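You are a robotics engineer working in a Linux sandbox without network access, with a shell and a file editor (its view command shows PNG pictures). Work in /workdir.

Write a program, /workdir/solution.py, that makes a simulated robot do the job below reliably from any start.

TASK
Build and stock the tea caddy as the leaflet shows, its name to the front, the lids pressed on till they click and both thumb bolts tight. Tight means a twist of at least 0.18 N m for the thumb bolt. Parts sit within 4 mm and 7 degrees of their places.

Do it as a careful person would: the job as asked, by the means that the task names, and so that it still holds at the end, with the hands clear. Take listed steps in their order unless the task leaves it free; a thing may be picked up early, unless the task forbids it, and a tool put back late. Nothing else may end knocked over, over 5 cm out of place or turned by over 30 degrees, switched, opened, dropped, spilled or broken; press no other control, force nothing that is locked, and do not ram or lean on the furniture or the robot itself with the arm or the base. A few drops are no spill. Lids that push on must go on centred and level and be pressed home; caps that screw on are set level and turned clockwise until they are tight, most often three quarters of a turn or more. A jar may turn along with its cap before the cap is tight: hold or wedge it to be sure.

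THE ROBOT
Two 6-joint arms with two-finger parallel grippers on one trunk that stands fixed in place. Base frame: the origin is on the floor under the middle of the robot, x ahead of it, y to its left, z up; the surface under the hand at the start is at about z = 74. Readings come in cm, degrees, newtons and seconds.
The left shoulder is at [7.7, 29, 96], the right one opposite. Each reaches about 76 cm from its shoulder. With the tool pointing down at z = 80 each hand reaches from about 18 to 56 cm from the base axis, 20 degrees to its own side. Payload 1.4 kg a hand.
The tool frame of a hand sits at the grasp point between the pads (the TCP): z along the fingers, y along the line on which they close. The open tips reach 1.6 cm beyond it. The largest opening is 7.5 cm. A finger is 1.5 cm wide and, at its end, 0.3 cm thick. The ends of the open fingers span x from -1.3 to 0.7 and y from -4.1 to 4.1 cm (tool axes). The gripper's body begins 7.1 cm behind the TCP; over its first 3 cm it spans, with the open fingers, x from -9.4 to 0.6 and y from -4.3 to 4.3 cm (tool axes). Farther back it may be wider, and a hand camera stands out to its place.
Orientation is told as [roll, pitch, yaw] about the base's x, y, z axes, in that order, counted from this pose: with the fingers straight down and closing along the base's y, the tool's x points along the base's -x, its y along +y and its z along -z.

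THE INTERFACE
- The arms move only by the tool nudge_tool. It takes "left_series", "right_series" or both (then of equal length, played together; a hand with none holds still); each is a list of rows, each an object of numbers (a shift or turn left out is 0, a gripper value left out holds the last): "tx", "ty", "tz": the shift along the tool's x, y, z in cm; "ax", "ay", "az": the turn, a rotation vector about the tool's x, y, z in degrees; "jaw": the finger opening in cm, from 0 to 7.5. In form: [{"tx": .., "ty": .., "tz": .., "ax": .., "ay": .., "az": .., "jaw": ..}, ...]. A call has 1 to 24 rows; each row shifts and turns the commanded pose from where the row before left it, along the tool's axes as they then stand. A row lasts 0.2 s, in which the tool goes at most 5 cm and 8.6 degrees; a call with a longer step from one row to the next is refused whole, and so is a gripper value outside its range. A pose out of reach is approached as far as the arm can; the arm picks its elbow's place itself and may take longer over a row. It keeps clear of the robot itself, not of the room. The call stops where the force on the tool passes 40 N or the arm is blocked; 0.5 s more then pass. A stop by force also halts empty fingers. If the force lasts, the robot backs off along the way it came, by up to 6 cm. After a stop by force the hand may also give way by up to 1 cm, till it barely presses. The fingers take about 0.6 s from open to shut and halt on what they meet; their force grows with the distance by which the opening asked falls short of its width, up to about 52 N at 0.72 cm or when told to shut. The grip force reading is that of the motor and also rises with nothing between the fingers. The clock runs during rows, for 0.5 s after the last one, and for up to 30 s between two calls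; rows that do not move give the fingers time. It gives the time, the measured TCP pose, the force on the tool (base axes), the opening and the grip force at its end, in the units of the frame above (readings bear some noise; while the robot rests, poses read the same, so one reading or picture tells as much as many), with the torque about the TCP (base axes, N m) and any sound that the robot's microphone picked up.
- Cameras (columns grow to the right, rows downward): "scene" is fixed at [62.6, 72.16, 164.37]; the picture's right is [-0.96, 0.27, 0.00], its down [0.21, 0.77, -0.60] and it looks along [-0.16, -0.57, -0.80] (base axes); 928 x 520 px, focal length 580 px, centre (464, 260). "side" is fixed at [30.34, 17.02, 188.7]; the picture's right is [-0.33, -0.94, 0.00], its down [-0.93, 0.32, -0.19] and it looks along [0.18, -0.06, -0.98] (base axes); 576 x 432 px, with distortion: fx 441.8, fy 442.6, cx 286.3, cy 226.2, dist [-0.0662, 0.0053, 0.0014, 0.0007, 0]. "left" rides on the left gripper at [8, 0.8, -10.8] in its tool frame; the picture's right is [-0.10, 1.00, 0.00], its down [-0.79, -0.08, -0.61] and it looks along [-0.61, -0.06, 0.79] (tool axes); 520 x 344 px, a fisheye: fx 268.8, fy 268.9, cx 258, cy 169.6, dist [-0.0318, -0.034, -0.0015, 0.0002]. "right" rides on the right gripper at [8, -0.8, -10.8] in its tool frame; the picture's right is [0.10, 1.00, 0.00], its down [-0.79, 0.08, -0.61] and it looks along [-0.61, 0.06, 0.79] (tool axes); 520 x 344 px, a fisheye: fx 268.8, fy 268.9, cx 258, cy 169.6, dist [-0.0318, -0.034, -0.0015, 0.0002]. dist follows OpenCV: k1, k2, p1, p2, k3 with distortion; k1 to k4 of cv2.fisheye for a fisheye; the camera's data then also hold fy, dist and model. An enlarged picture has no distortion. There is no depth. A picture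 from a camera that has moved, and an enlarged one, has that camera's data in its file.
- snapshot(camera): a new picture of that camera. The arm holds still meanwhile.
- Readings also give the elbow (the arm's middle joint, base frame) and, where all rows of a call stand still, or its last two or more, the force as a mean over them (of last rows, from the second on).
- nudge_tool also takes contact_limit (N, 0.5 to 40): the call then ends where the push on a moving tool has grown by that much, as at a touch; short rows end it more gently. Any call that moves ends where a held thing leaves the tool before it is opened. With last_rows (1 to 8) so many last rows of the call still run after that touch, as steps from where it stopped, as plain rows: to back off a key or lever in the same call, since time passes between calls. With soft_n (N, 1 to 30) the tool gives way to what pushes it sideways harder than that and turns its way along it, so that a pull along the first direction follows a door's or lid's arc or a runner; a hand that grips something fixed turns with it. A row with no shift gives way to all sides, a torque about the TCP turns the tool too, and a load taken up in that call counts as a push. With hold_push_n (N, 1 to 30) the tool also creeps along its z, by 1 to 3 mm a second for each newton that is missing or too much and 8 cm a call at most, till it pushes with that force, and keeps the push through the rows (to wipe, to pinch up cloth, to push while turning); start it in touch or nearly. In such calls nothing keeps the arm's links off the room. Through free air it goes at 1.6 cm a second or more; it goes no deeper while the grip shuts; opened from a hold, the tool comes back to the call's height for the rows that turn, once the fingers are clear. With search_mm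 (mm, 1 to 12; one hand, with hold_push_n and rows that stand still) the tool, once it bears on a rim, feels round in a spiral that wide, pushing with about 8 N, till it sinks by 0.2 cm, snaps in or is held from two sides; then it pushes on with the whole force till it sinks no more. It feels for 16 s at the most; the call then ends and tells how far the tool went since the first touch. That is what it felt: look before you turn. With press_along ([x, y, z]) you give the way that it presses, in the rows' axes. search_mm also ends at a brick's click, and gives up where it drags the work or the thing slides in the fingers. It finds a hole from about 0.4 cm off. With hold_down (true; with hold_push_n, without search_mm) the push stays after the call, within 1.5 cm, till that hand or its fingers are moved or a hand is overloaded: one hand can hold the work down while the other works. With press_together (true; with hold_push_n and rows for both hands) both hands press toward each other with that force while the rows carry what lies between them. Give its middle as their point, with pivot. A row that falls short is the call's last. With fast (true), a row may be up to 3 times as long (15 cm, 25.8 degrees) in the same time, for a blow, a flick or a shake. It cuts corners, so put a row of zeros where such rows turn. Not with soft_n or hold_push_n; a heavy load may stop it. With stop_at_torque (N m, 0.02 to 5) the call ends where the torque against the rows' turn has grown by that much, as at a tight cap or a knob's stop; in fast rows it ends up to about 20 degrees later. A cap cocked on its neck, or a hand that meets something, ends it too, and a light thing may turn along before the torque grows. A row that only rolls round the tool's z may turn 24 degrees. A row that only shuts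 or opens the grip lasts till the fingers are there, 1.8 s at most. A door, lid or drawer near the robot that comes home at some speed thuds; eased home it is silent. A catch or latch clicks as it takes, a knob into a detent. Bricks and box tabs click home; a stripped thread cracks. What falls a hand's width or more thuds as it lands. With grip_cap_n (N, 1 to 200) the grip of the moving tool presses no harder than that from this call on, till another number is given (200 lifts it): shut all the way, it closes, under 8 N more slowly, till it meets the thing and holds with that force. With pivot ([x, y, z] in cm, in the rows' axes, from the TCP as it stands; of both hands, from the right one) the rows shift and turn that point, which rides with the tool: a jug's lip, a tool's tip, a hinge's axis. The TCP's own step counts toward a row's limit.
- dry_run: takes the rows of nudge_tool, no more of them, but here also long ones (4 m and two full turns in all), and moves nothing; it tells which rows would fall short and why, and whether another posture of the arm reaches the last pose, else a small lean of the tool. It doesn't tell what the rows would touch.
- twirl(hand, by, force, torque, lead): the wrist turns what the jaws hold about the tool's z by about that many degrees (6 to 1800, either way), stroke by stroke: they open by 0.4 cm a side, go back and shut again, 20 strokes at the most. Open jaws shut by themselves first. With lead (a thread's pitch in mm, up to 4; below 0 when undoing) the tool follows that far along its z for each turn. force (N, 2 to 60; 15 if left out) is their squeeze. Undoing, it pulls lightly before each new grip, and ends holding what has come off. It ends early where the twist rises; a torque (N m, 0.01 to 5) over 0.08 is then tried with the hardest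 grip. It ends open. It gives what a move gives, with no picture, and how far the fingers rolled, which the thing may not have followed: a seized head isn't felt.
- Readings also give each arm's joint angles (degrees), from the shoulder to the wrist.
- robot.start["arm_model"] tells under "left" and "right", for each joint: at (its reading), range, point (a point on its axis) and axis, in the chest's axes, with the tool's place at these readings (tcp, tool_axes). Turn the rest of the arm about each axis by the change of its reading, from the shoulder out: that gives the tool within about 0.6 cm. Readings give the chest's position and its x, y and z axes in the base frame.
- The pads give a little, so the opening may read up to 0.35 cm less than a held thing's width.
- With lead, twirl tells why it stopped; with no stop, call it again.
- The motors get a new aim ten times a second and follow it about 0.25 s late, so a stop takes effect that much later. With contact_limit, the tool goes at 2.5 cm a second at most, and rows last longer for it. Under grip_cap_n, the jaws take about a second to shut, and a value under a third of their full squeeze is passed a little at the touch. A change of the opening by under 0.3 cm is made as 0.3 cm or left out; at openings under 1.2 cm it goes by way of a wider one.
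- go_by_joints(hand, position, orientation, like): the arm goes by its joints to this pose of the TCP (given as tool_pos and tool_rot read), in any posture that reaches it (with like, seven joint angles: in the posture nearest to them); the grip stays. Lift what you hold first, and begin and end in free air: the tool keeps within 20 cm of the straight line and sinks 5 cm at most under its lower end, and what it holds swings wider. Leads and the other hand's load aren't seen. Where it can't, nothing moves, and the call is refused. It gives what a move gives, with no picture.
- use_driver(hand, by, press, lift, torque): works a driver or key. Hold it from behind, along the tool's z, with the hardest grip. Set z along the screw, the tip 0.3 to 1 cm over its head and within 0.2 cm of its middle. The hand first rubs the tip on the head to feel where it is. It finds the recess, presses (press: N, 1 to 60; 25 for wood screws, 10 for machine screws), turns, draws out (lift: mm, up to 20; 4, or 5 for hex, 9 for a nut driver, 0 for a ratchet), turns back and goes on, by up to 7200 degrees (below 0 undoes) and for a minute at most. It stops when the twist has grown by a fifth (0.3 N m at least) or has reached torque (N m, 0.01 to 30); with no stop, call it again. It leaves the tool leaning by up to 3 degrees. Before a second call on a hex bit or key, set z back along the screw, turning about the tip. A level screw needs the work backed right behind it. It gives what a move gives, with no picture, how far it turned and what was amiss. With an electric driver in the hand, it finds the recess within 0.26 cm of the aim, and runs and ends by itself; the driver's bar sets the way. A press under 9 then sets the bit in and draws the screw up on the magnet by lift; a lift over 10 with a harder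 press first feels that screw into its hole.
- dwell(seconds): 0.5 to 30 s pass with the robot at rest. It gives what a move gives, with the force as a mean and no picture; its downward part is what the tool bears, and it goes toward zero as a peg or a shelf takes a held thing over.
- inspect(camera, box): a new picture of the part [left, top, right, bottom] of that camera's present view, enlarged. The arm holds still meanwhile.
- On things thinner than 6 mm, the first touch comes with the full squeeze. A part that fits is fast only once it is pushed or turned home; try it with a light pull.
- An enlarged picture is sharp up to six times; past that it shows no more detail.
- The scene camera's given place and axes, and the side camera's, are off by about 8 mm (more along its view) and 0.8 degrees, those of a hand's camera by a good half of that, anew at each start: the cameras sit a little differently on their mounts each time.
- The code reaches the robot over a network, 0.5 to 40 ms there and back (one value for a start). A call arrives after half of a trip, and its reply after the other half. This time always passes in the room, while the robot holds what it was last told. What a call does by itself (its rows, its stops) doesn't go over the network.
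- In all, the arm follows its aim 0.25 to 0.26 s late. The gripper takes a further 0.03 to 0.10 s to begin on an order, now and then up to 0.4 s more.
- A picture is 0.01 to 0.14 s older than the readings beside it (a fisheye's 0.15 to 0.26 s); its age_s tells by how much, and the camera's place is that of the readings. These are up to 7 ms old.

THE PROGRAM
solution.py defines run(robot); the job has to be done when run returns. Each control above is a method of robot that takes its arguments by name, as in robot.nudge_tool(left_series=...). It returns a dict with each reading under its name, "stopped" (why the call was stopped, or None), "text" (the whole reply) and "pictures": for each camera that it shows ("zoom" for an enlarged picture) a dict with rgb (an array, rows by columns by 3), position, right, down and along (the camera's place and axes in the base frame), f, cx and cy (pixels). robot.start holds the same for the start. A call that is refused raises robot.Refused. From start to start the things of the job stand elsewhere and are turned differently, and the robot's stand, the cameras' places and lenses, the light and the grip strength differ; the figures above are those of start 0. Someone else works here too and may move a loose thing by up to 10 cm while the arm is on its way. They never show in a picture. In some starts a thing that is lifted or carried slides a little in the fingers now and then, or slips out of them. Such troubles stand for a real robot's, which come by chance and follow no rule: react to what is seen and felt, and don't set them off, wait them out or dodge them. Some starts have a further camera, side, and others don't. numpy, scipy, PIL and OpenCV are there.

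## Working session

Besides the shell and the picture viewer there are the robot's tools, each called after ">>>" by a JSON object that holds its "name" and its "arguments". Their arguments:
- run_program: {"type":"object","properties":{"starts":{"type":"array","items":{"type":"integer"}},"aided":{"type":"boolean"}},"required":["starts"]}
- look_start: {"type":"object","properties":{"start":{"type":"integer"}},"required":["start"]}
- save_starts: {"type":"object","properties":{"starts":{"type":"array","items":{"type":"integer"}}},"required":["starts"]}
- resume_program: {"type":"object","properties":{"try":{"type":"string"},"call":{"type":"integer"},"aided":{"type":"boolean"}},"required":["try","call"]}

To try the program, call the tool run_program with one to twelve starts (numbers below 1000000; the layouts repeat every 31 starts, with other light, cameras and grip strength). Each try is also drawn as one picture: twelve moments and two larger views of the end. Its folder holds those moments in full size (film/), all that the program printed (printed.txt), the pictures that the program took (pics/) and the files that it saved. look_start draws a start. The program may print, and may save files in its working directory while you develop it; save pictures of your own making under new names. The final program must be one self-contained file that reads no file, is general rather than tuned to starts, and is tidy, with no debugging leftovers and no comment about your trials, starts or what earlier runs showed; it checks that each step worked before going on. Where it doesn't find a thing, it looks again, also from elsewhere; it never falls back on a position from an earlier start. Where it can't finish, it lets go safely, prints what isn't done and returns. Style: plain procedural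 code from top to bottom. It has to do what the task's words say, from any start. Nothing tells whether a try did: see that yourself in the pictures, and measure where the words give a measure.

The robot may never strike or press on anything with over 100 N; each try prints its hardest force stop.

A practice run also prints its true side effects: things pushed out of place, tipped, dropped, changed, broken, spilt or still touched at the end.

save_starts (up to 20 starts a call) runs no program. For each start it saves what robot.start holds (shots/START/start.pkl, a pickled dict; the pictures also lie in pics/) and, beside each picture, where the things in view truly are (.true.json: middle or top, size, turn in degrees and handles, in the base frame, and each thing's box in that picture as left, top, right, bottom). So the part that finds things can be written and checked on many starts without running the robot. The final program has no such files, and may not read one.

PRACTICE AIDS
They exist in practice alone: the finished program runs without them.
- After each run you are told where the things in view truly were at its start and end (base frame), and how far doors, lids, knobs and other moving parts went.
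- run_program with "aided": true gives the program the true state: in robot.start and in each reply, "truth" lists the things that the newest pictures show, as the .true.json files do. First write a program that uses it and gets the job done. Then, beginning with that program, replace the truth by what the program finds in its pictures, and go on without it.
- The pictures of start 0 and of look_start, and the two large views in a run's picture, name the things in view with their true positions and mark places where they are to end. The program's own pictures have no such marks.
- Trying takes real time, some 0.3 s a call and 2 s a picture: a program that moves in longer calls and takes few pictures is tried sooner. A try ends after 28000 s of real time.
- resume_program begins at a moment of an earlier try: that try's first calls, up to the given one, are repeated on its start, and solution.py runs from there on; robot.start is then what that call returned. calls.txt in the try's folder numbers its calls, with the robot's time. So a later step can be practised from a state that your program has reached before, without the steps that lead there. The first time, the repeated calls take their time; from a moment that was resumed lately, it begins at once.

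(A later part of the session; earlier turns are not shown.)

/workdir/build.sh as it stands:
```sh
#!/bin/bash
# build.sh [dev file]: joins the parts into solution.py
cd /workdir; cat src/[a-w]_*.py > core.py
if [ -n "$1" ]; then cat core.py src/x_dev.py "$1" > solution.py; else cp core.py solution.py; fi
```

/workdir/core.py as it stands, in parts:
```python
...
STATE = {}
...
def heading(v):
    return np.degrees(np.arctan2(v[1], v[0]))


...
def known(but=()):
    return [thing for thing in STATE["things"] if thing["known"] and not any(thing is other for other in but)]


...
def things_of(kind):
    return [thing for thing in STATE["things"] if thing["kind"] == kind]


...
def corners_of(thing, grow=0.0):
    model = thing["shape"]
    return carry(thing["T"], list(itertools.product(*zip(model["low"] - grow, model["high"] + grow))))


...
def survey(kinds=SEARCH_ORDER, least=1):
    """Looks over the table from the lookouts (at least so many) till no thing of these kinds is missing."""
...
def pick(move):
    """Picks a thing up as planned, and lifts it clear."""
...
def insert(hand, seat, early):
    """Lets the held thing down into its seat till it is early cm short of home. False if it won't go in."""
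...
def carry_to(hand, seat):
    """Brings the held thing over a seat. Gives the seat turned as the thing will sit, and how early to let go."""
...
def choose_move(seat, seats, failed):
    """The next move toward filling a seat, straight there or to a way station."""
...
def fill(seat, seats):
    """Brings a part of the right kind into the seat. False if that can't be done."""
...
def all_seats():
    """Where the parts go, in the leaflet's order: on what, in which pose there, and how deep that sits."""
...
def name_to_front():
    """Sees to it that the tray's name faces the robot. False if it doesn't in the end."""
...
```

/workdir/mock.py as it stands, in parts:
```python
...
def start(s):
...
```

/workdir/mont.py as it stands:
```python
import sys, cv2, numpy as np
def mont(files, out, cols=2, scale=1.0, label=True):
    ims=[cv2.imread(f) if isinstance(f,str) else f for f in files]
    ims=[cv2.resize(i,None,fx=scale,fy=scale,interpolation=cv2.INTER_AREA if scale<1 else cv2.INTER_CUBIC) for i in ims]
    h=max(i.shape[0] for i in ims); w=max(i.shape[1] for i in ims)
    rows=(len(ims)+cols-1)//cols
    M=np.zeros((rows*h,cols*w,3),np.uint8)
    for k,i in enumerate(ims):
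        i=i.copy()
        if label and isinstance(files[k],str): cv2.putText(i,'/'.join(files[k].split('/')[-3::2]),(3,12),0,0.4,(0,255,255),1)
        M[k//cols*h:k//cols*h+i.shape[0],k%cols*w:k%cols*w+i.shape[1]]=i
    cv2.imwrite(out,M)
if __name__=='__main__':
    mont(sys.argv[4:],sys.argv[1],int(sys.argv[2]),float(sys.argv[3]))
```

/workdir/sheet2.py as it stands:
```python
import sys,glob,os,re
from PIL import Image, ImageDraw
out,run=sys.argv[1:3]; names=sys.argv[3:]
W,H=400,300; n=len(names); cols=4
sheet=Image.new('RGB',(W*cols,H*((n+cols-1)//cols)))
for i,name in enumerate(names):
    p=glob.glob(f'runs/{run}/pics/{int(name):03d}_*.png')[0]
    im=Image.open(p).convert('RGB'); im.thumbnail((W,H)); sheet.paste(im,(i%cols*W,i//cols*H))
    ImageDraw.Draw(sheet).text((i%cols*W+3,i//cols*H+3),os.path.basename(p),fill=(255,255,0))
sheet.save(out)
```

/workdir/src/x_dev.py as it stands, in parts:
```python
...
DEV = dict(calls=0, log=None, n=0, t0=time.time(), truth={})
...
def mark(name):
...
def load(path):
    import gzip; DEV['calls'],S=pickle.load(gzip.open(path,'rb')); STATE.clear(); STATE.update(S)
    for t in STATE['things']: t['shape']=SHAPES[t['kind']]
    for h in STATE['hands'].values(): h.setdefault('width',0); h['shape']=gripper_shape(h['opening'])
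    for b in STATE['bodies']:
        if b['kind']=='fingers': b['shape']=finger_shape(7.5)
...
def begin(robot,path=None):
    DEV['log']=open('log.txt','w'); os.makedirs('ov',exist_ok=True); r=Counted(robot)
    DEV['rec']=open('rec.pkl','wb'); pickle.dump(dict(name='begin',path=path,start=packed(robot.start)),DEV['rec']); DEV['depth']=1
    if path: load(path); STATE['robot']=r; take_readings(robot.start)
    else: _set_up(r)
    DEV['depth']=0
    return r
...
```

View /workdir/runs/046_start26/film.png

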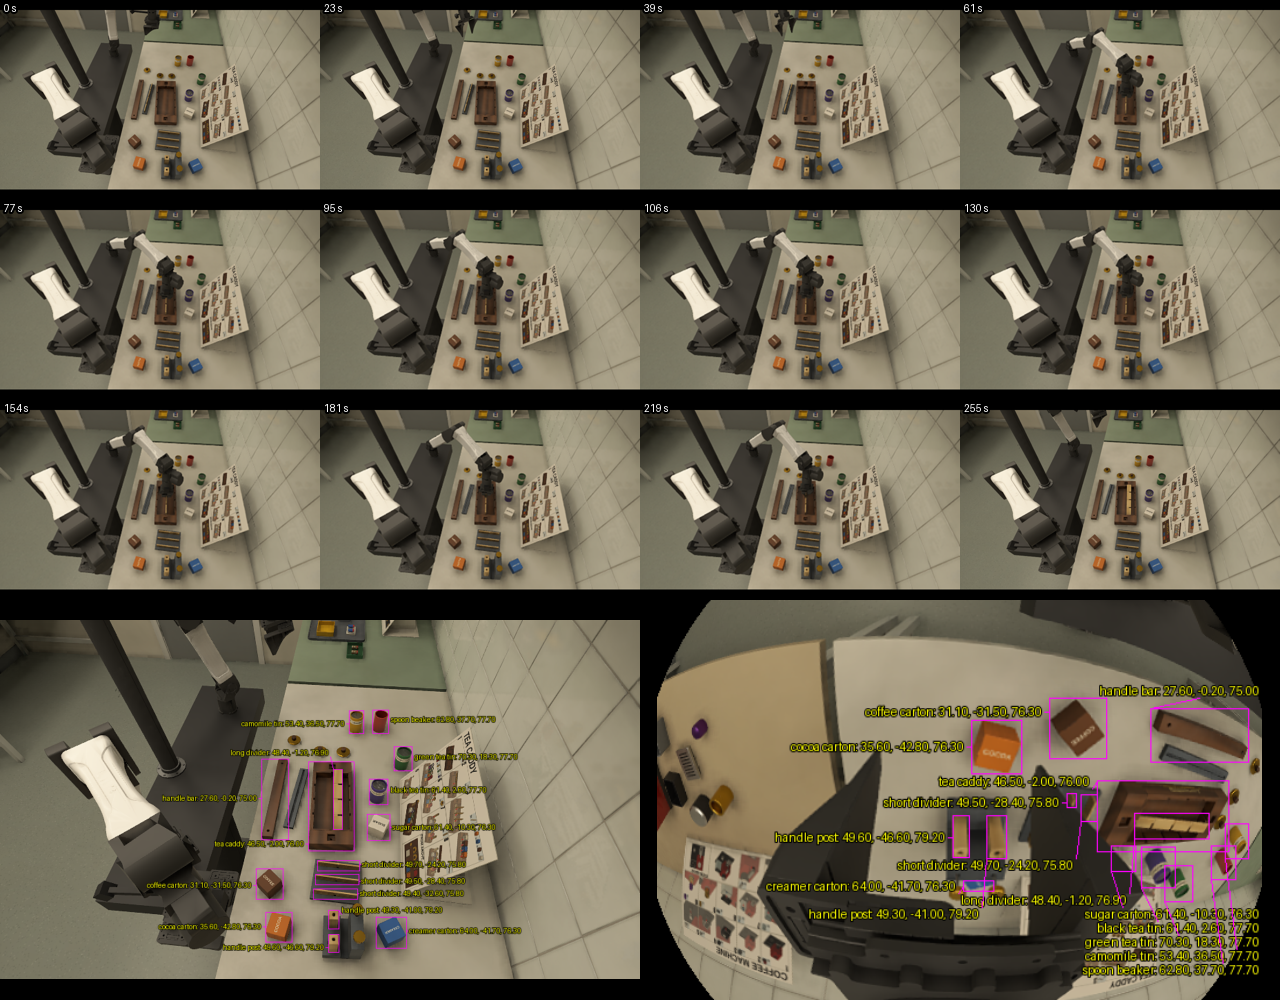

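```bash
cd /workdir; for s in 25 26; do echo == $s; awk '{printf "%s:%s:%s  ", $1,$2,substr($4,1,4)}' runs/046_start$s/calls.txt | fold -w 220; echo; ls runs/046_start$s/pics | grep png | sort -n | tr '\n' ' '; echo; done
```

```text
== 25
1:5.0:nudg  2:9.2:nudg  3:9.3:snap  4:9.6:snap  5:9.9:snap  6:10.0:snap  7:29.3:nudg  8:33.9:nudg  9:34.0:snap  10:34.0:snap  11:34.0:snap  12:34.1:snap  13:39.4:nudg  14:43.2:nudg  15:43.2:snap  16:43.3:snap  17:46.5:nu
dg  18:46.6:snap  19:49.5:nudg  20:49.5:snap  21:49.9:insp  22:50.3:insp  23:55.3:nudg  24:55.3:snap  25:60.5:nudg  26:60.5:snap  27:60.6:insp  28:60.6:insp  29:63.6:nudg  30:63.6:snap  31:63.7:insp  32:63.7:insp  33:65.
9:nudg  34:67.4:nudg  35:68.4:nudg  36:69.7:nudg  37:69.8:snap  38:69.8:insp  39:69.9:insp  40:74.9:nudg  41:74.9:snap  42:75.0:insp  43:75.0:insp  44:76.5:snap  45:78.1:nudg  46:79.0:nudg  47:80.0:nudg  48:81.0:nudg  49
:81.9:nudg  50:81.9:snap  51:82.0:insp  52:82.0:insp  53:84.2:nudg  54:85.2:nudg  55:86.1:nudg  56:87.1:nudg  57:88.0:nudg  58:88.1:snap  59:88.2:insp  60:88.2:insp  61:90.5:nudg  62:91.5:nudg  63:92.4:nudg  64:93.4:nudg
  65:94.3:nudg  66:94.4:snap  67:94.4:insp  68:94.5:insp  69:101.3:nudg  70:106.4:nudg  71:108.2:nudg  72:109.1:nudg  73:110.7:nudg  74:110.8:snap  75:110.8:insp  76:110.9:insp  77:118.5:nudg  78:118.5:snap  79:120.9:nud
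g  80:120.9:snap  81:122.3:nudg  82:123.9:nudg  83:124.9:nudg  84:126.2:nudg  85:126.3:snap  86:126.3:insp  87:126.4:insp  88:132.1:nudg  89:132.2:snap  90:132.2:insp  91:132.3:insp  92:133.4:snap  93:135.0:nudg  94:136.
0:nudg  95:136.9:nudg  96:137.9:nudg  97:138.9:nudg  98:139.0:snap  99:139.0:insp  100:139.1:insp  101:145.8:nudg  102:151.0:nudg  103:152.8:nudg  104:153.5:nudg  105:155.1:nudg  106:155.1:snap  107:160.1:nudg  108:160.1
:snap  109:162.3:nudg  110:162.4:snap  111:163.7:nudg  112:165.3:nudg  113:166.4:nudg  114:167.8:nudg  115:167.8:snap  116:167.9:insp  117:167.9:insp  118:173.3:nudg  119:173.4:snap  120:173.4:insp  121:173.5:insp  122:1
75.0:snap  123:176.8:nudg  124:177.7:nudg  125:178.7:nudg  126:179.6:nudg  127:180.6:nudg  128:180.6:snap  129:180.7:insp  130:180.8:insp  131:183.1:nudg  132:183.2:snap  133:183.2:insp  134:183.3:insp  135:190.1:nudg  1
36:195.3:nudg  137:197.0:nudg  138:198.0:nudg  139:199.5:nudg  140:199.6:snap  141:206.0:nudg  142:208.1:nudg  143:212.7:nudg  
000_left.png 000_right.png 000_scene.png 000_side.png 004_left.png 005_right.png 006_scene.png 007_side.png 011_left.png 012_right.png 013_scene.png 014_side.png 018_left.png 019_right.png 022_left.png 024_right.png 025_zoom.png 026_zoom.png 029_left.png 032_right.png 033_zoom.png 034_zoom.png 036_right.png 037_zoom.png 038_zoom.png 044_right.png 045_zoom.png 046_zoom.png 049_right.png 050_zoom.png 051_zoom.png 052_right.png 059_right.png 060_zoom.png 061_zoom.png 068_right.png 069_zoom.png 070_zoom.png 077_right.png 078_zoom.png 079_zoom.png 087_right.png 088_zoom.png 089_zoom.png 092_right.png 094_right.png 100_right.png 101_zoom.png 102_zoom.png 105_right.png 106_zoom.png 107_zoom.png 108_right.png 114_right.png 115_zoom.png 116_zoom.png 124_right.png 127_right.png 129_right.png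 134_right.png 135_zoom.png 136_zoom.png 139_right.png 140_zoom.png 141_zoom.png 142_right.png 148_right.png 149_zoom.png 150_zoom.png 153_right.png 154_zoom.png 155_zoom.png 162_right.png 
== 26
1:3.2:nudg  2:3.7:snap  3:4.0:snap  4:4.3:snap  5:4.4:snap  6:22.6:nudg  7:23.2:snap  8:23.3:snap  9:23.3:snap  10:23.4:snap  11:28.4:nudg  12:29.4:snap  13:29.4:snap  14:32.6:nudg  15:32.7:snap  16:34.0:snap  17:34.3:in
sp  18:34.6:insp  19:39.0:nudg  20:39.1:snap  21:47.4:nudg  22:47.5:snap  23:47.5:insp  24:50.3:nudg  25:50.4:snap  26:50.4:insp  27:52.3:nudg  28:53.9:nudg  29:54.8:nudg  30:56.1:nudg  31:56.2:snap  32:56.2:insp  33:60.
5:nudg  34:60.6:snap  35:60.6:insp  36:61.4:snap  37:62.9:nudg  38:63.8:nudg  39:64.8:nudg  40:65.9:nudg  41:66.9:nudg  42:66.9:snap  43:67.0:insp  44:68.7:nudg  45:69.6:nudg  46:70.6:nudg  47:71.5:nudg  48:72.5:nudg  49
:72.5:snap  50:72.5:insp  51:74.3:nudg  52:75.3:nudg  53:76.2:nudg  54:77.2:nudg  55:78.1:nudg  56:78.1:snap  57:78.2:insp  58:84.3:nudg  59:89.4:nudg  60:91.2:nudg  61:92.5:nudg  62:92.6:snap  63:92.6:insp  64:94.7:nudg
  65:95.6:nudg  66:96.6:nudg  67:97.5:nudg  68:98.5:nudg  69:98.5:snap  70:98.5:insp  71:100.4:nudg  72:101.3:nudg  73:102.2:nudg  74:103.2:nudg  75:104.1:nudg  76:104.2:snap  77:104.2:insp  78:106.0:nudg  79:106.9:nudg 
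 80:107.9:nudg  81:108.8:nudg  82:109.7:nudg  83:109.8:snap  84:109.8:insp  85:116.0:nudg  86:121.1:nudg  87:123.1:nudg  88:124.4:nudg  89:124.5:snap  90:124.5:insp  91:126.4:nudg  92:127.4:nudg  93:128.3:nudg  94:129.2:
nudg  95:130.2:nudg  96:130.2:snap  97:130.2:insp  98:131.9:nudg  99:132.9:nudg  100:133.8:nudg  101:133.9:snap  102:133.9:insp  103:135.7:nudg  104:136.6:nudg  105:137.6:nudg  106:138.5:nudg  107:139.4:nudg  108:139.5:s
nap  109:139.6:insp  110:145.7:nudg  111:150.8:nudg  112:152.6:nudg  113:153.9:nudg  114:153.9:snap  115:154.0:insp  116:155.6:nudg  117:156.5:nudg  118:157.5:nudg  119:158.4:nudg  120:159.3:nudg  121:159.4:snap  122:159
.4:insp  123:161.1:nudg  124:162.1:nudg  125:163.0:nudg  126:164.0:nudg  127:165.0:nudg  128:165.0:snap  129:165.1:insp  130:171.2:nudg  131:176.4:nudg  132:178.3:nudg  133:179.7:nudg  134:179.7:snap  135:179.8:insp  136
:181.4:nudg  137:182.3:nudg  138:183.2:nudg  139:184.2:nudg  140:185.1:nudg  141:185.2:snap  142:185.2:insp  143:186.8:nudg  144:187.8:nudg  145:188.7:nudg  146:189.7:nudg  147:190.6:nudg  148:190.6:snap  149:190.7:insp 
 150:196.7:nudg  151:201.8:nudg  152:203.8:nudg  153:205.1:nudg  154:205.2:snap  155:205.2:insp  156:207.2:nudg  157:208.1:nudg  158:209.0:nudg  159:210.0:nudg  160:210.9:nudg  161:210.9:snap  162:211.0:insp  163:212.5:n
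udg  164:213.6:nudg  165:214.5:nudg  166:215.4:nudg  167:216.4:nudg  168:216.4:snap  169:216.5:insp  170:218.0:nudg  171:218.9:nudg  172:219.8:nudg  173:220.8:nudg  174:221.7:nudg  175:221.8:snap  176:221.8:insp  177:228
.0:nudg  178:233.1:nudg  179:235.1:nudg  180:236.4:nudg  181:236.4:snap  182:236.5:insp  183:242.5:nudg  184:244.1:nudg  185:246.0:nudg  186:247.2:nudg  187:252.6:nudg  188:254.9:nudg  
000_left.png 000_right.png 000_scene.png 000_side.png 002_left.png 003_right.png 004_scene.png 005_side.png 008_left.png 009_right.png 010_scene.png 011_side.png 014_left.png 015_right.png 017_left.png 018_right.png 020_zoom.png 021_zoom.png 024_left.png 027_left.png 028_zoom.png 030_left.png 031_zoom.png 037_left.png 038_zoom.png 041_left.png 042_zoom.png 043_left.png 050_left.png 051_zoom.png 058_left.png 059_zoom.png 066_left.png 067_zoom.png 074_left.png 075_zoom.png 082_left.png 083_zoom.png 090_left.png 091_zoom.png 098_left.png 099_zoom.png 106_left.png 107_zoom.png 114_left.png 115_zoom.png 119_left.png 120_zoom.png 127_left.png 128_zoom.png 135_left.png 136_zoom.png 142_left.png 143_zoom.png 150_left.png 151_zoom.png 157_left.png 158_zoom.png 165_left.png 166_zoom.png 172_left.png 173_zoom.png 179_left.png 180_zoom.png 187_left.png 188_zoom.png 194_left.png 195_zoom.png 202_left.png 203_zoom.png 209_left.png 210_zoom.png 
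```

>>> {"name": "save_starts", "arguments": {"starts": [25,26]}}

```text
shots/25: start.pkl, pics/000_scene.true.json, pics/000_right.true.json, pics/000_left.true.json, pics/000_side.true.json
shots/26: start.pkl, pics/000_scene.true.json, pics/000_right.true.json, pics/000_left.true.json, pics/000_side.true.json
```

```bash
cd /workdir && python3 sheet2.py tmp/c26.png 046_start26 30 31 37 38 41 42 50 51 66 67 74 75 98 99 119 120 150 151 209 210
```

```text
(no output)
```

View /workdir/tmp/c26.png

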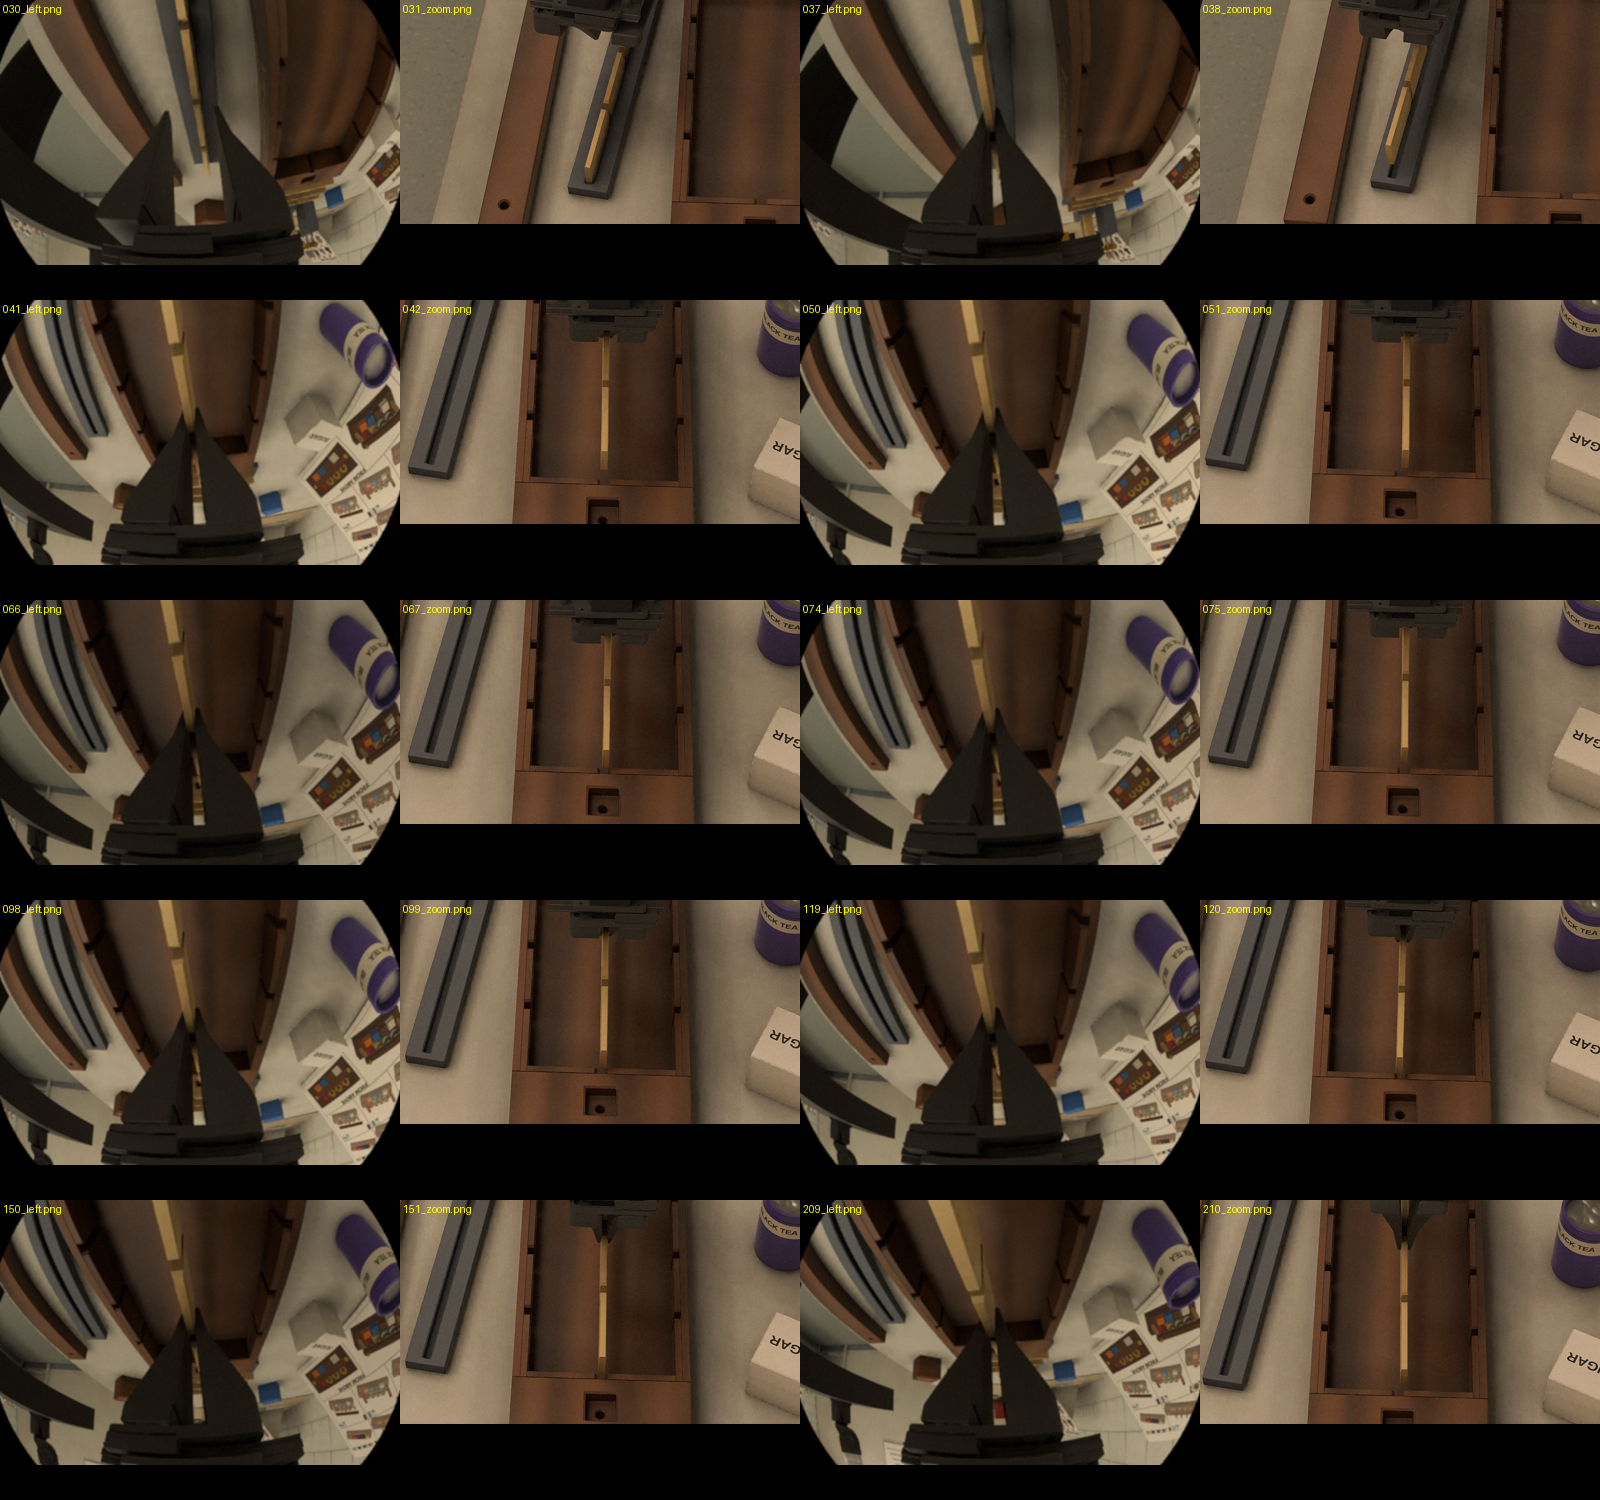

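```bash
cd /workdir && cat src/x_dev.py | head -150; cat e9.py; ls tmp/S*.pkl; grep -ln "S{" *.py tmp/*.py
```

```text
import pickle, time, os, sys
cv2.setNumThreads(1)
np.set_printoptions(precision=2, suppress=True, linewidth=190)
DEV = dict(calls=0, log=None, n=0, t0=time.time(), truth={})
def drawing(view, things, scene, scale=2, box=None, span=3):
    im=cv2.resize((255*np.clip(view['image'][...,::-1]/1.3,0,1)**.75).astype(np.uint8),None,fx=scale,fy=scale,interpolation=cv2.INTER_CUBIC)
    e=edges(view,things,scene) if things else dict(uv=[])
    if len(e['uv']):
        off,sure=match(view,e,span)
        for u,n,o,s,w in zip(e['uv'],e['normal'],off,sure,e['weight']):
            t=n[::-1]*(1,-1); col=(0,255,0) if s>.3 and abs(o)<1.1 else (0,0,255)
            a,b=[tuple((((u+k*t*(.5+w)+.5)*scale-.5)*16).astype(int)) for k in (-1,1)]
            cv2.line(im,a,b,col,1,cv2.LINE_AA,4)
    if box is not None:
        u=project(view,box[0]); im=cv2.getRectSubPix(im,(box[1],box[1]),tuple(float(x) for x in (u+.5)*scale))
    return im
def log(*a):
    if DEV['log']: print('%d/%.0f'%(DEV['calls'],STATE['reply']['time']),*a,file=DEV['log'],flush=True)
class Counted:
    def __init__(s,r): s.r=r; s.start=r.start; s.Refused=r.Refused
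    def __getattr__(s,n):
        def f(**k):
            DEV['calls']+=1; r=getattr(s.r,n)(**k)
            if r.get('truth'): DEV['truth']=r['truth']
            if DEV.get('op') is not None: DEV['op']['replies'].append((n,k.get('camera'),packed(r)))
            odd=[l for l in r['text'].split('\n') if l and "joints allow" not in l and "stops so far" not in l and not l.startswith(('time','left_','right_','chest'))]
            if odd and (n not in('snapshot','inspect') or 'heard' in r['text']): log('  TEXT',n,' | '.join(odd)[:400])
            return r
        return f
def mark(name):
    S={k:v for k,v in STATE.items() if k!='robot'}
    keep={n:c['whole'] for n,c in S['cameras'].items()}
    for c in S['cameras'].values():
        w=c['whole']; c['whole']=dict(w,slopes={},light=None,image=np.zeros(w['image'].shape,np.uint8))
    S['reply']={k:v for k,v in S['reply'].items() if k!='pictures'}
    import gzip; pickle.dump((DEV['calls'],S),gzip.open(f'state_{name}.pkl','wb',1))
    for n,c in S['cameras'].items(): c['whole']=keep[n]
    log('MARK',name,'real %.0f'%(time.time()-DEV['t0']))
def load(path):
    import gzip; DEV['calls'],S=pickle.load(gzip.open(path,'rb')); STATE.clear(); STATE.update(S)
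    for t in STATE['things']: t['shape']=SHAPES[t['kind']]
    for h in STATE['hands'].values(): h.setdefault('width',0); h['shape']=gripper_shape(h['opening'])
    for b in STATE['bodies']:
        if b['kind']=='fingers': b['shape']=finger_shape(7.5)
_set_up=set_up
def begin(robot,path=None):
    DEV['log']=open('log.txt','w'); os.makedirs('ov',exist_ok=True); r=Counted(robot)
    DEV['rec']=open('rec.pkl','wb'); pickle.dump(dict(name='begin',path=path,start=packed(robot.start)),DEV['rec']); DEV['depth']=1
    if path: load(path); STATE['robot']=r; take_readings(robot.start)
    else: _set_up(r)
    DEV['depth']=0
    return r
def in_tray(T):
    D=inv(things_of('tray')[0]['T'])@T; return np.r_[D[:3,3],rvec(rot([0,0,-heading(D[:,0])])@D[:3,:3])[:2],heading(D[:,0])]
def true_in_tray(thing):
    L=DEV['truth']; L=L.get('things',L) if isinstance(L,dict) else L
    tr=[t for t in L if t['name']=='tea caddy']; me=[t for t in L if thing['kind'].split()[0] in t['name']]
    if not tr or not me: return ''
    t=min(me,key=lambda t:norm(np.array(t['centre'])-thing['T'][:3,3])); tr=tr[0]; yaw=wrap(tr['yaw']+90,180)-90
    return 'true %s yaw %.0f tilt %s'%(rot([0,0,-yaw])@(np.array(t['centre'])-tr['centre'])+[0,0,2-t['size'][2]/2],wrap(t['yaw']-yaw),t['tilt'])
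_press=press
def press(hand,force,*a,**o):
    T=hand['T']; _press(hand,force,*a,**o); log('  press',force,o,(hand['T']-T)[:3,3],STATE['reply'][hand['side']+'_ft_force'])
_ch,_send=click_home,send
def send(hand,poses,*a,**o):
    ok=_send(hand,poses,*a,**o)
    if 'T0' in DEV: log('  lean',ok,'e',inverse(poses[-1],hand['side'])-hand['on']['q'],'dp',(hand['T']-DEV['T0'])[:3,3],STATE['reply'][hand['side']+'_ft_force'])
    return ok
def click_home(hand):
    DEV['T0']=hand['T']
    try: return _ch(hand)
    finally: del DEV['T0']
_cm=choose_move
def choose_move(seat,seats,failed):
    t=time.time(); m=_cm(seat,seats,failed); log('PLAN',seat['kind'],'%.1f'%m['cost'],*([m['hand']['side'],np.array(tool_angles(m['H'])).round(),(inv(m['thing']['T'])@m['H']@frame(PAD))[:3,3],'direct' if m['seat'] is seat else seat_pose(m['seat'])[:3,3]] if m['cost']<99 else []),'%.0fs'%(time.time()-t)); return m
_fit,_look,_drive,_register,_find=fit,look,drive,register,find
def fit(views,things,scene,*a):
    DEV['last']=(list(views),_fit(views,things,scene,*a)); DEV['fits']=DEV.get('fits',0)+1; DEV.setdefault('tallies',[]).append(DEV['last']); del DEV['tallies'][:-4]; return DEV['last'][1]
def register(view,but=()):
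    n=DEV.get('fits',0); ok=_register(view,but); DEV['fits']=n; DEV['tallies']=[]
    if 'last' in DEV and (not ok or support(DEV['last'][1])<.62): log('  register',[n for n,c in STATE['cameras'].items() if c is view['camera']],ok,'%.2f of %.0f'%(support(DEV['last'][1]),DEV['last'][1][1,...,0].sum()))
    return ok
def find(thing,views):
    T=thing['T']; near=thing['known']; ok=_find(thing,views)
    if near or not ok: log('  find',thing['kind'],ok,T[:2,3] if near else '',thing['T'][:2,3] if ok else '')
    return ok
def look(hand,thing,*a,**k):
    L=thing['local']; DEV['fits']=0; DEV['tallies']=[]; s=_look(hand,thing,*a,**k); DEV['n']+=1; sc=whole_scene(); names=[]
    views,t=min(DEV['tallies'][-2:],key=lambda vt:abs(support(vt[1])-s)+9*(len(vt[0])!=len(DEV['last'][0])))
    for k,v in enumerate(views):
        nm=[n for n,c in STATE['cameras'].items() if c is v['camera']][0]; names.append('%s%.2f/%.0f'%(nm[:2],support(t[:,k]),t[1,k,:,0].sum()))
        if DEV.get('ov',True): cv2.imwrite(DEV.get('ovdir','')+'ov/%03d_%d.jpg'%(DEV['n'],k),drawing(v,known(),sc,2 if k==0 else 1))
    log('look#%d'%DEV['n'],thing['kind'],'%.2f'%s,'x%d'%DEV['fits'] if DEV['fits']>1 else '',' '.join(names),'d',between(L,thing['local']),'at',in_tray(thing['T']),true_in_tray(thing) if hand['holds'] or thing['on'] else '')
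    return s
def drive(hand,path,touching=False,jaw=None,**o):
    q0=hand['on']['q'].copy(); want=joints_for(hand,path[-1]); ok=_drive(hand,path,touching,jaw,**o)
    log('  drive',hand['side'][0],len(path),'T' if touching else '',ok,'dq',want-q0,'eq',hand['on']['q']-want,'e',(hand['T']-path[-1])[:3,3],'F',np.array(STATE['reply'][hand['side']+'_ft_force']).round(),'o',hand['opening'])
    return ok

def packed(r):
    r=dict(r); r['pictures']={n:dict(p,rgb=cv2.imencode('.png',np.asarray(p['rgb']),[cv2.IMWRITE_PNG_COMPRESSION,1])[1]) for n,p in r.get('pictures',{}).items()}; return r
def encode(x):
    if isinstance(x,dict):
        if 'rows' in x: return ('body',[b is x for b in STATE['bodies']].index(True))
        if 'focal' in x: return ('view',x.get('op'))
        return {k:encode(v) for k,v in x.items()}
    if isinstance(x,list): return [encode(v) for v in x]
    return x
def recorded(name):
    f=globals()[name]
    def g(*a,**k):
        if DEV.get('depth',1): return f(*a,**k)
        DEV['ops']=DEV.get('ops',0)+1
        op=DEV['op']=dict(name=name,n=DEV['ops'],calls=DEV['calls'],looks=DEV['n'],args=encode(list(a)),kw=encode(k),replies=[],flags=[(t['sunk'],t['done'],t['lost']) for t in STATE['things']],hands=[(encode(h['holds']),h['parked']) for h in STATE['hands'].values()],widths=[h['width'] for h in STATE['hands'].values()])
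        DEV['depth']=1
        try:
            r=f(*a,**k)
            if isinstance(r,dict) and 'focal' in r: r['op']=op['n']
            return r
        finally: DEV['depth']=0; DEV['op']=None; pickle.dump(op,DEV['rec']); DEV['rec'].flush()
    globals()[name]=g
for _n in ('call','take_view','calibrate_camera','search','register','sight','lies_as_believed','measure_held','take_hold','put_in','is_seated','touched','bolt_gap','put','loosen','look'): recorded(_n)
def set_up(robot): begin(robot) if 'rec' not in DEV and DEV.get('depth')!=1 else _set_up(robot)
_fill,_tighten,_ntf,_lettering=fill,tighten,name_to_front,lettering
def fill(seat,seats):
    ok=_fill(seat,seats); mark([s is seat for s in seats].index(True)); return ok
def tighten(seat):
    ok=_tighten(seat); mark(20+int(seat['local'][0,3]>0)); return ok
def name_to_front():
    mark('survey'); ok=_ntf(); mark('name'); return ok
def lettering(hand,tray):
    s=_lettering(hand,tray); log('LETTERING',hand['side'],s); return s
_pl,_ch2=place,click_home
def place(hand,seat):
    if not DEV.get('laid'): return False
    return _pl(hand,seat)
_la=lower_anyhow
def lower_anyhow(hand):
    DEV['laid']=1; ok=_la(hand); log('LOWER',ok); return ok
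def click_home(hand):
    DEV['ch']=DEV.get('ch',0)+1
    if DEV['ch']>1: _ch2(hand)
def run(robot):
    begin(robot,'/workdir/runs/039_start8/state_13.pkl'); seats=all_seats()
    for k in (14,): print(k,seats[k]['kind'],fill(seats[k],seats),flush=True)
    lid=min(things_of('lid'),key=lambda t:norm((t['T']-seat_pose(seats[14]))[:3,3])); e=(seat_pose(seats[14]),.65)
    m=plan_move(lid,e,e); print(pick(m)); take_view('scene'); print([(t['name'],t['centre']) for t in DEV['truth'] if 'cam' in t['name'] or 'lid' in t['name']])
tmp/S0.pkl
tmp/S1.pkl
tmp/S10.pkl
tmp/S13.pkl
tmp/S14.pkl
tmp/S18.pkl
tmp/S2.pkl
tmp/S3.pkl
tmp/S4.pkl
tmp/S5.pkl
tmp/S6.pkl
tmp/S8.pkl
mock.py
t17.py
t18.py
t19.py
t24.py
t25.py
```

```bash
cd /workdir && cat > e10.py <<'E'
def run(robot):
    begin(robot); seats=all_seats(); survey(least=3)
    STATE["front"] = min(corners_of(thing)[:, 0].min() for thing in known())
    print(name_to_front())
    if things_of('tray')[0]['T'][0,3]<49:
        move=choose_move(seats[0],seats,[]); print(pick(move)); mark('held'); hand=move['hand']
        seat,early=carry_to(hand,seats[0]); mark('over')
        global is_awkward
        n=[0]
        def is_awkward(*a): n[0]+=1; return n[0]>1
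        print(insert(hand,seat,early))
E
./build.sh e10.py; cat t24.py | head -30
```

```text
import sys,time,pickle,os,json
exec(open('core.py').read()+open('src/x_dev.py').read())
from mont import mont
ims=[]
for s in (0,4,5,6):
    STATE.clear(); STATE.update(pickle.load(open(f'tmp/S{s}.pkl','rb')))
    d=json.load(open(f'shots/{s}/pics/000_scene.true.json')); d=d['things'] if isinstance(d,dict) else d
    A=[];B=[]
    for t in d:
        for th in known():
            if th['kind'] in CARTONS+TINS+('beaker','bar') and th['kind'] in t['name']: A.append(th['T'][:2,3]); B.append(t['centre'][:2])
    A,B=np.array(A),np.array(B); M=cv2.estimateAffinePartial2D(B,A)[0]; print(s,(A-B).mean(0),M.round(3).tolist())
    pic=pickle.load(open(f'shots/{s}/start.pkl','rb'))['pictures']['scene']; cam=STATE['cameras']['scene']; v=make_view(pic,cam)
    im=cv2.resize((255*np.clip(pic['rgb'][...,::-1]/255.,0,1)**.55).astype(np.uint8),None,fx=2,fy=2,interpolation=cv2.INTER_CUBIC)
    for z,col in ((84.5,(0,0,255)),(78.5,(0,255,0))):
        P=np.array([(17.3,-41,z),(17.3,41,z),(-17,41,z),(-17,-41,z)]); P[:,:2]=P[:,:2]@M[:,:2].T+M[:,2]
        cv2.polylines(im,[((project(v,P)+.5)*2).astype(np.int32)],True,col,1,cv2.LINE_AA)
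    ims.append(im)
mont(ims,'tmp/a.png',2,.55)
```

>>> {"name": "run_program", "arguments": {"starts": [25,26], "aided": true}}

```text
start 25: the program ran to its end; ended at 48 s after 22 calls; force stops 0; side effects: none; picture: runs/048_start25/film.png
truly, at the start (base frame, cm): tea caddy middle [51.5, -1.0, 76.0], turned -92.0 degrees; long divider middle [39.0, -7.2, 75.8], turned -91.0 degrees; short divider middle [56.8, -22.3, 75.8], turned -90.0 degrees; short divider middle [56.8, -26.5, 75.8], turned -90.0 degrees; short divider middle [56.8, -30.7, 75.8], turned -90.0 degrees; sugar carton middle [77.6, -37.0, 76.3], turned -63.0 degrees; coffee carton middle [57.2, -50.0, 76.3], turned 19.0 degrees; creamer carton middle [35.9, -44.5, 76.3], turned -38.0 degrees; cocoa carton middle [67.1, -15.4, 76.3], turned -161.0 degrees; black tea tin middle [69.2, 23.7, 77.7], turned -144.0 degrees; green tea tin middle [52.0, 26.7, 77.7], turned 145.0 degrees; camomile tin middle [65.9, 7.3, 77.7], turned 170.0 degrees; spoon beaker middle [34.7, 33.5, 77.7], turned -112.0 degrees; handle post middle [51.0, -36.7, 79.2], turned -87.0 degrees; handle post middle [51.3, -42.3, 79.2], turned -87.0 degrees; handle bar middle [32.7, 1.0, 75.0], turned -91.0 degrees
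truly, at the end (base frame, cm): tea caddy middle [51.5, -1.0, 76.0], turned -92.0 degrees; long divider middle [39.0, -7.2, 75.8], turned -91.0 degrees; short divider middle [56.8, -22.3, 75.8], turned -90.0 degrees; short divider middle [56.8, -26.5, 75.8], turned -90.0 degrees; short divider middle [56.8, -30.7, 75.8], turned -90.0 degrees; sugar carton middle [77.6, -37.0, 76.3], turned -63.0 degrees; coffee carton middle [57.2, -50.0, 76.3], turned 19.0 degrees; creamer carton middle [35.9, -44.5, 76.3], turned -38.0 degrees; cocoa carton middle [67.1, -15.4, 76.3], turned -161.0 degrees; black tea tin middle [69.2, 23.7, 77.7], turned -144.0 degrees; green tea tin middle [52.0, 26.7, 77.7], turned 145.0 degrees; camomile tin middle [65.9, 7.3, 77.7], turned 170.0 degrees; spoon beaker middle [34.7, 33.5, 77.7], turned -112.0 degrees; handle post middle [51.0, -36.7, 79.2], turned -87.0 degrees; handle post middle [51.3, -42.3, 79.2], turned -87.0 degrees; handle bar middle [32.7, 1.0, 75.0], turned -91.0 degrees
True

start 26: the program crashed; ended at 38 s after 20 calls; force stops 0; side effects: none; picture: runs/048_start26/film.png
truly, at the start (base frame, cm): tea caddy middle [46.5, -2.0, 76.0], turned -87.0 degrees; long divider middle [34.7, 0.5, 75.8], turned -95.0 degrees; short divider middle [49.7, -24.2, 75.8], turned -92.0 degrees; short divider middle [49.5, -28.4, 75.8], turned -92.0 degrees; short divider middle [49.4, -32.6, 75.8], turned -92.0 degrees; sugar carton middle [61.4, -10.3, 76.3], turned 157.0 degrees; coffee carton middle [31.1, -31.5, 76.3], turned -39.0 degrees; creamer carton middle [64.0, -41.7, 76.3], turned -152.0 degrees; cocoa carton middle [35.6, -42.8, 76.3], turned 80.0 degrees; black tea tin middle [61.4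, 2.6, 77.7], turned 82.0 degrees; green tea tin middle [70.3, 18.3, 77.7], turned 65.0 degrees; camomile tin middle [53.4, 36.5, 77.7], turned -101.0 degrees; spoon beaker middle [62.8, 37.7, 77.7], turned -115.0 degrees; handle post middle [49.3, -41.0, 79.2], turned -87.0 degrees; handle post middle [49.6, -46.6, 79.2], turned -87.0 degrees; handle bar middle [27.6, -0.2, 75.0], turned -90.0 degrees
truly, at the end (base frame, cm): tea caddy middle [46.5, -2.0, 76.0], turned -87.0 degrees; long divider middle [34.7, 0.5, 75.8], turned -95.0 degrees; short divider middle [49.7, -24.2, 75.8], turned -92.0 degrees; short divider middle [49.5, -28.4, 75.8], turned -92.0 degrees; short divider middle [49.4, -32.6, 75.8], turned -92.0 degrees; sugar carton middle [61.4, -10.3, 76.3], turned 157.0 degrees; coffee carton middle [31.1, -31.5, 76.3], turned -39.0 degrees; creamer carton middle [64.0, -41.7, 76.3], turned -152.0 degrees; cocoa carton middle [35.6, -42.8, 76.3], turned 80.0 degrees; black tea tin middle [61.4, 2.6, 77.7], turned 82.0 degrees; green tea tin middle [70.3, 18.3, 77.7], turned 65.0 degrees; camomile tin middle [53.4, 36.5, 77.7], turned -101.0 degrees; spoon beaker middle [62.8, 37.7, 77.7], turned -115.0 degrees; handle post middle [49.3, -41.0, 79.2], turned -87.0 degrees; handle post middle [49.6, -46.6, 79.2], turned -87.0 degrees; handle bar middle [27.6, -0.2, 75.0], turned -90.0 degrees
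True
False
Traceback (most recent call last):
  File "solution.py", line 2453, in run
    seat,early=carry_to(hand,seats[0]); mark('over')
               ~~~~~~~~^^^^^^^^^^^^^^^
  File "solution.py", line 1885, in carry_to
    _, H, early = place_stance(hand, thing, seat_pose(seat), seat["sunk"], inv(thing["local"]))
                                                                               ~~~~~^^^^^^^^^
TypeError: 'NoneType' object is not subscriptable
```

```bash
cd /workdir && ./build.sh; ls -d runs/047*; cut -c1-230 runs/047_start26/log.txt | tail -70
```

```text
ls: cannot access 'runs/047*': No such file or directory
cut: runs/047_start26/log.txt: No such file or directory
```

```bash
cd /workdir && cut -c1-230 runs/048_start26/log.txt | tail -20; cat > e10.py <<'E'
class Enough(Exception): pass
_aw=is_awkward
def is_awkward(*a):
    DEV['aw']=DEV.get('aw',0)+1
    if DEV['aw']>2: raise Enough
    return _aw(*a)
_ct=carry_to
def carry_to(hand,seat):
    mark('held'); return _ct(hand,seat)
def run(robot):
    begin(robot); seats=all_seats(); survey(least=3)
    STATE["front"] = min(corners_of(thing)[:, 0].min() for thing in known())
    print(name_to_front())
    try: print(fill(seats[0],seats))
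    except Enough: pass
E
./build.sh e10.py
cat > tmp/m3.py <<'E'
import sys,gzip
exec(open('/workdir/mock.py').read().split("if __name__")[0])
_,S=pickle.load(gzip.open(sys.argv[1])); S.pop('robot',None); pickle.dump(S,open(f'/workdir/tmp/S{sys.argv[2]}.pkl','wb'))
m=start(sys.argv[2]); seats=all_seats()
for t in known(): print(t['kind'],t['T'][:3,3],'%.0f'%heading(t['T'][:,0]))
_ins=insert
def insert(hand,seat,early):
    STATE['heard']='snap'; return _ins(hand,seat,early)
for s in seats: print(s['kind'],fill(s,seats),flush=True)
E
OMP_NUM_THREADS=1 nohup python3 tmp/m3.py runs/048_start25/state_name.pkl 25 > tmp/m3.txt 2>&1 &
```

```text
1/3   drive l 12  True dq [-17.79 -20.91   7.49   0.22  -7.31  -2.11] eq [ 0.13 -0.41  0.15 -0.03  0.15  0.25] e [-0.06 -0.08  0.07] F [1. 0. 1.] o 7.5
6/22   drive l 19  True dq [ 14.9    3.93   5.57  -5.23 -26.31 -46.84] eq [-0.17  0.89 -0.34  0.3  -0.08 -0.09] e [ 0.07  0.08 -0.2 ] F [-0. -0. -1.] o 7.5
11/27   drive l 15  True dq [ 51.5   20.76 -15.53  -2.37  33.45  83.54] eq [ 0.13 -0.45  0.68 -0.37  0.16 -0.02] e [-0.12  0.01 -0.03] F [-2.  1. -1.] o 7.5
13/27 MARK survey real 45
14/32   drive l 9  True dq [-0.44  0.33 -0.08  0.25 -0.88 -0.14] eq [-0.03  0.23 -0.16  0.27 -0.12 -0.01] e [-0.04 -0.   -0.03] F [-2.  0. -1.] o 7.5
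17/32 LETTERING left 0.3307142857142857
18/32 LETTERING right 0.4467857142857143
18/32 MARK name real 56
18/32 PLAN long divider 0.8 right [85. 10. -0.] [ 0.   -0.    2.06] direct 0s
19/38   drive l 15  True dq [-50.86 -21.79  13.99   4.   -32.32 -83.29] eq [ 0.06  0.03  0.09 -0.29 -0.09  0.44] e [ 0.1  -0.01 -0.04] F [-0. -0. -1.] o 7.5
20/38 MARK held real 64
```

>>> {"name": "run_program", "arguments": {"starts": [26], "aided": true}}

```text
start 26: the program ran to its end; ended at 130 s after 87 calls; force stops 0; side effects: caddy long is still touched; picture: runs/049_start26/film.png
truly, at the start (base frame, cm): tea caddy middle [46.5, -2.0, 76.0], turned -87.0 degrees; long divider middle [34.7, 0.5, 75.8], turned -95.0 degrees; short divider middle [49.7, -24.2, 75.8], turned -92.0 degrees; short divider middle [49.5, -28.4, 75.8], turned -92.0 degrees; short divider middle [49.4, -32.6, 75.8], turned -92.0 degrees; sugar carton middle [61.4, -10.3, 76.3], turned 157.0 degrees; coffee carton middle [31.1, -31.5, 76.3], turned -39.0 degrees; creamer carton middle [64.0, -41.7, 76.3], turned -152.0 degrees; cocoa carton middle [35.6, -42.8, 76.3], turned 80.0 degrees; black tea tin middle [61.4, 2.6, 77.7], turned 82.0 degrees; green tea tin middle [70.3, 18.3, 77.7], turned 65.0 degrees; camomile tin middle [53.4, 36.5, 77.7], turned -101.0 degrees; spoon beaker middle [62.8, 37.7, 77.7], turned -115.0 degrees; handle post middle [49.3, -41.0, 79.2], turned -87.0 degrees; handle post middle [49.6, -46.6, 79.2], turned -87.0 degrees; handle bar middle [27.6, -0.2, 75.0], turned -90.0 degrees
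truly, at the end (base frame, cm): tea caddy middle [46.5, -2.0, 76.0], turned -87.0 degrees; long divider middle [46.4, -1.6, 80.7], turned -87.0 degrees; short divider middle [49.7, -24.2, 75.8], turned -92.0 degrees; short divider middle [49.5, -28.4, 75.8], turned -92.0 degrees; short divider middle [49.4, -32.6, 75.8], turned -92.0 degrees; sugar carton middle [61.4, -10.3, 76.3], turned 157.0 degrees; coffee carton middle [31.1, -31.5, 76.3], turned -39.0 degrees; creamer carton middle [64.0, -41.7, 76.3], turned -152.0 degrees; cocoa carton middle [35.6, -42.8, 76.3], turned 80.0 degrees; black tea tin middle [61.4, 2.6, 77.7], turned 82.0 degrees; green tea tin middle [70.3, 18.3, 77.7], turned 65.0 degrees; camomile tin middle [53.4, 36.5, 77.7], turned -101.0 degrees; spoon beaker middle [62.8, 37.7, 77.7], turned -115.0 degrees; handle post middle [49.3, -41.0, 79.2], turned -87.0 degrees; handle post middle [49.6, -46.6, 79.2], turned -87.0 degrees; handle bar middle [27.6, -0.2, 75.0], turned -90.0 degrees
True
```

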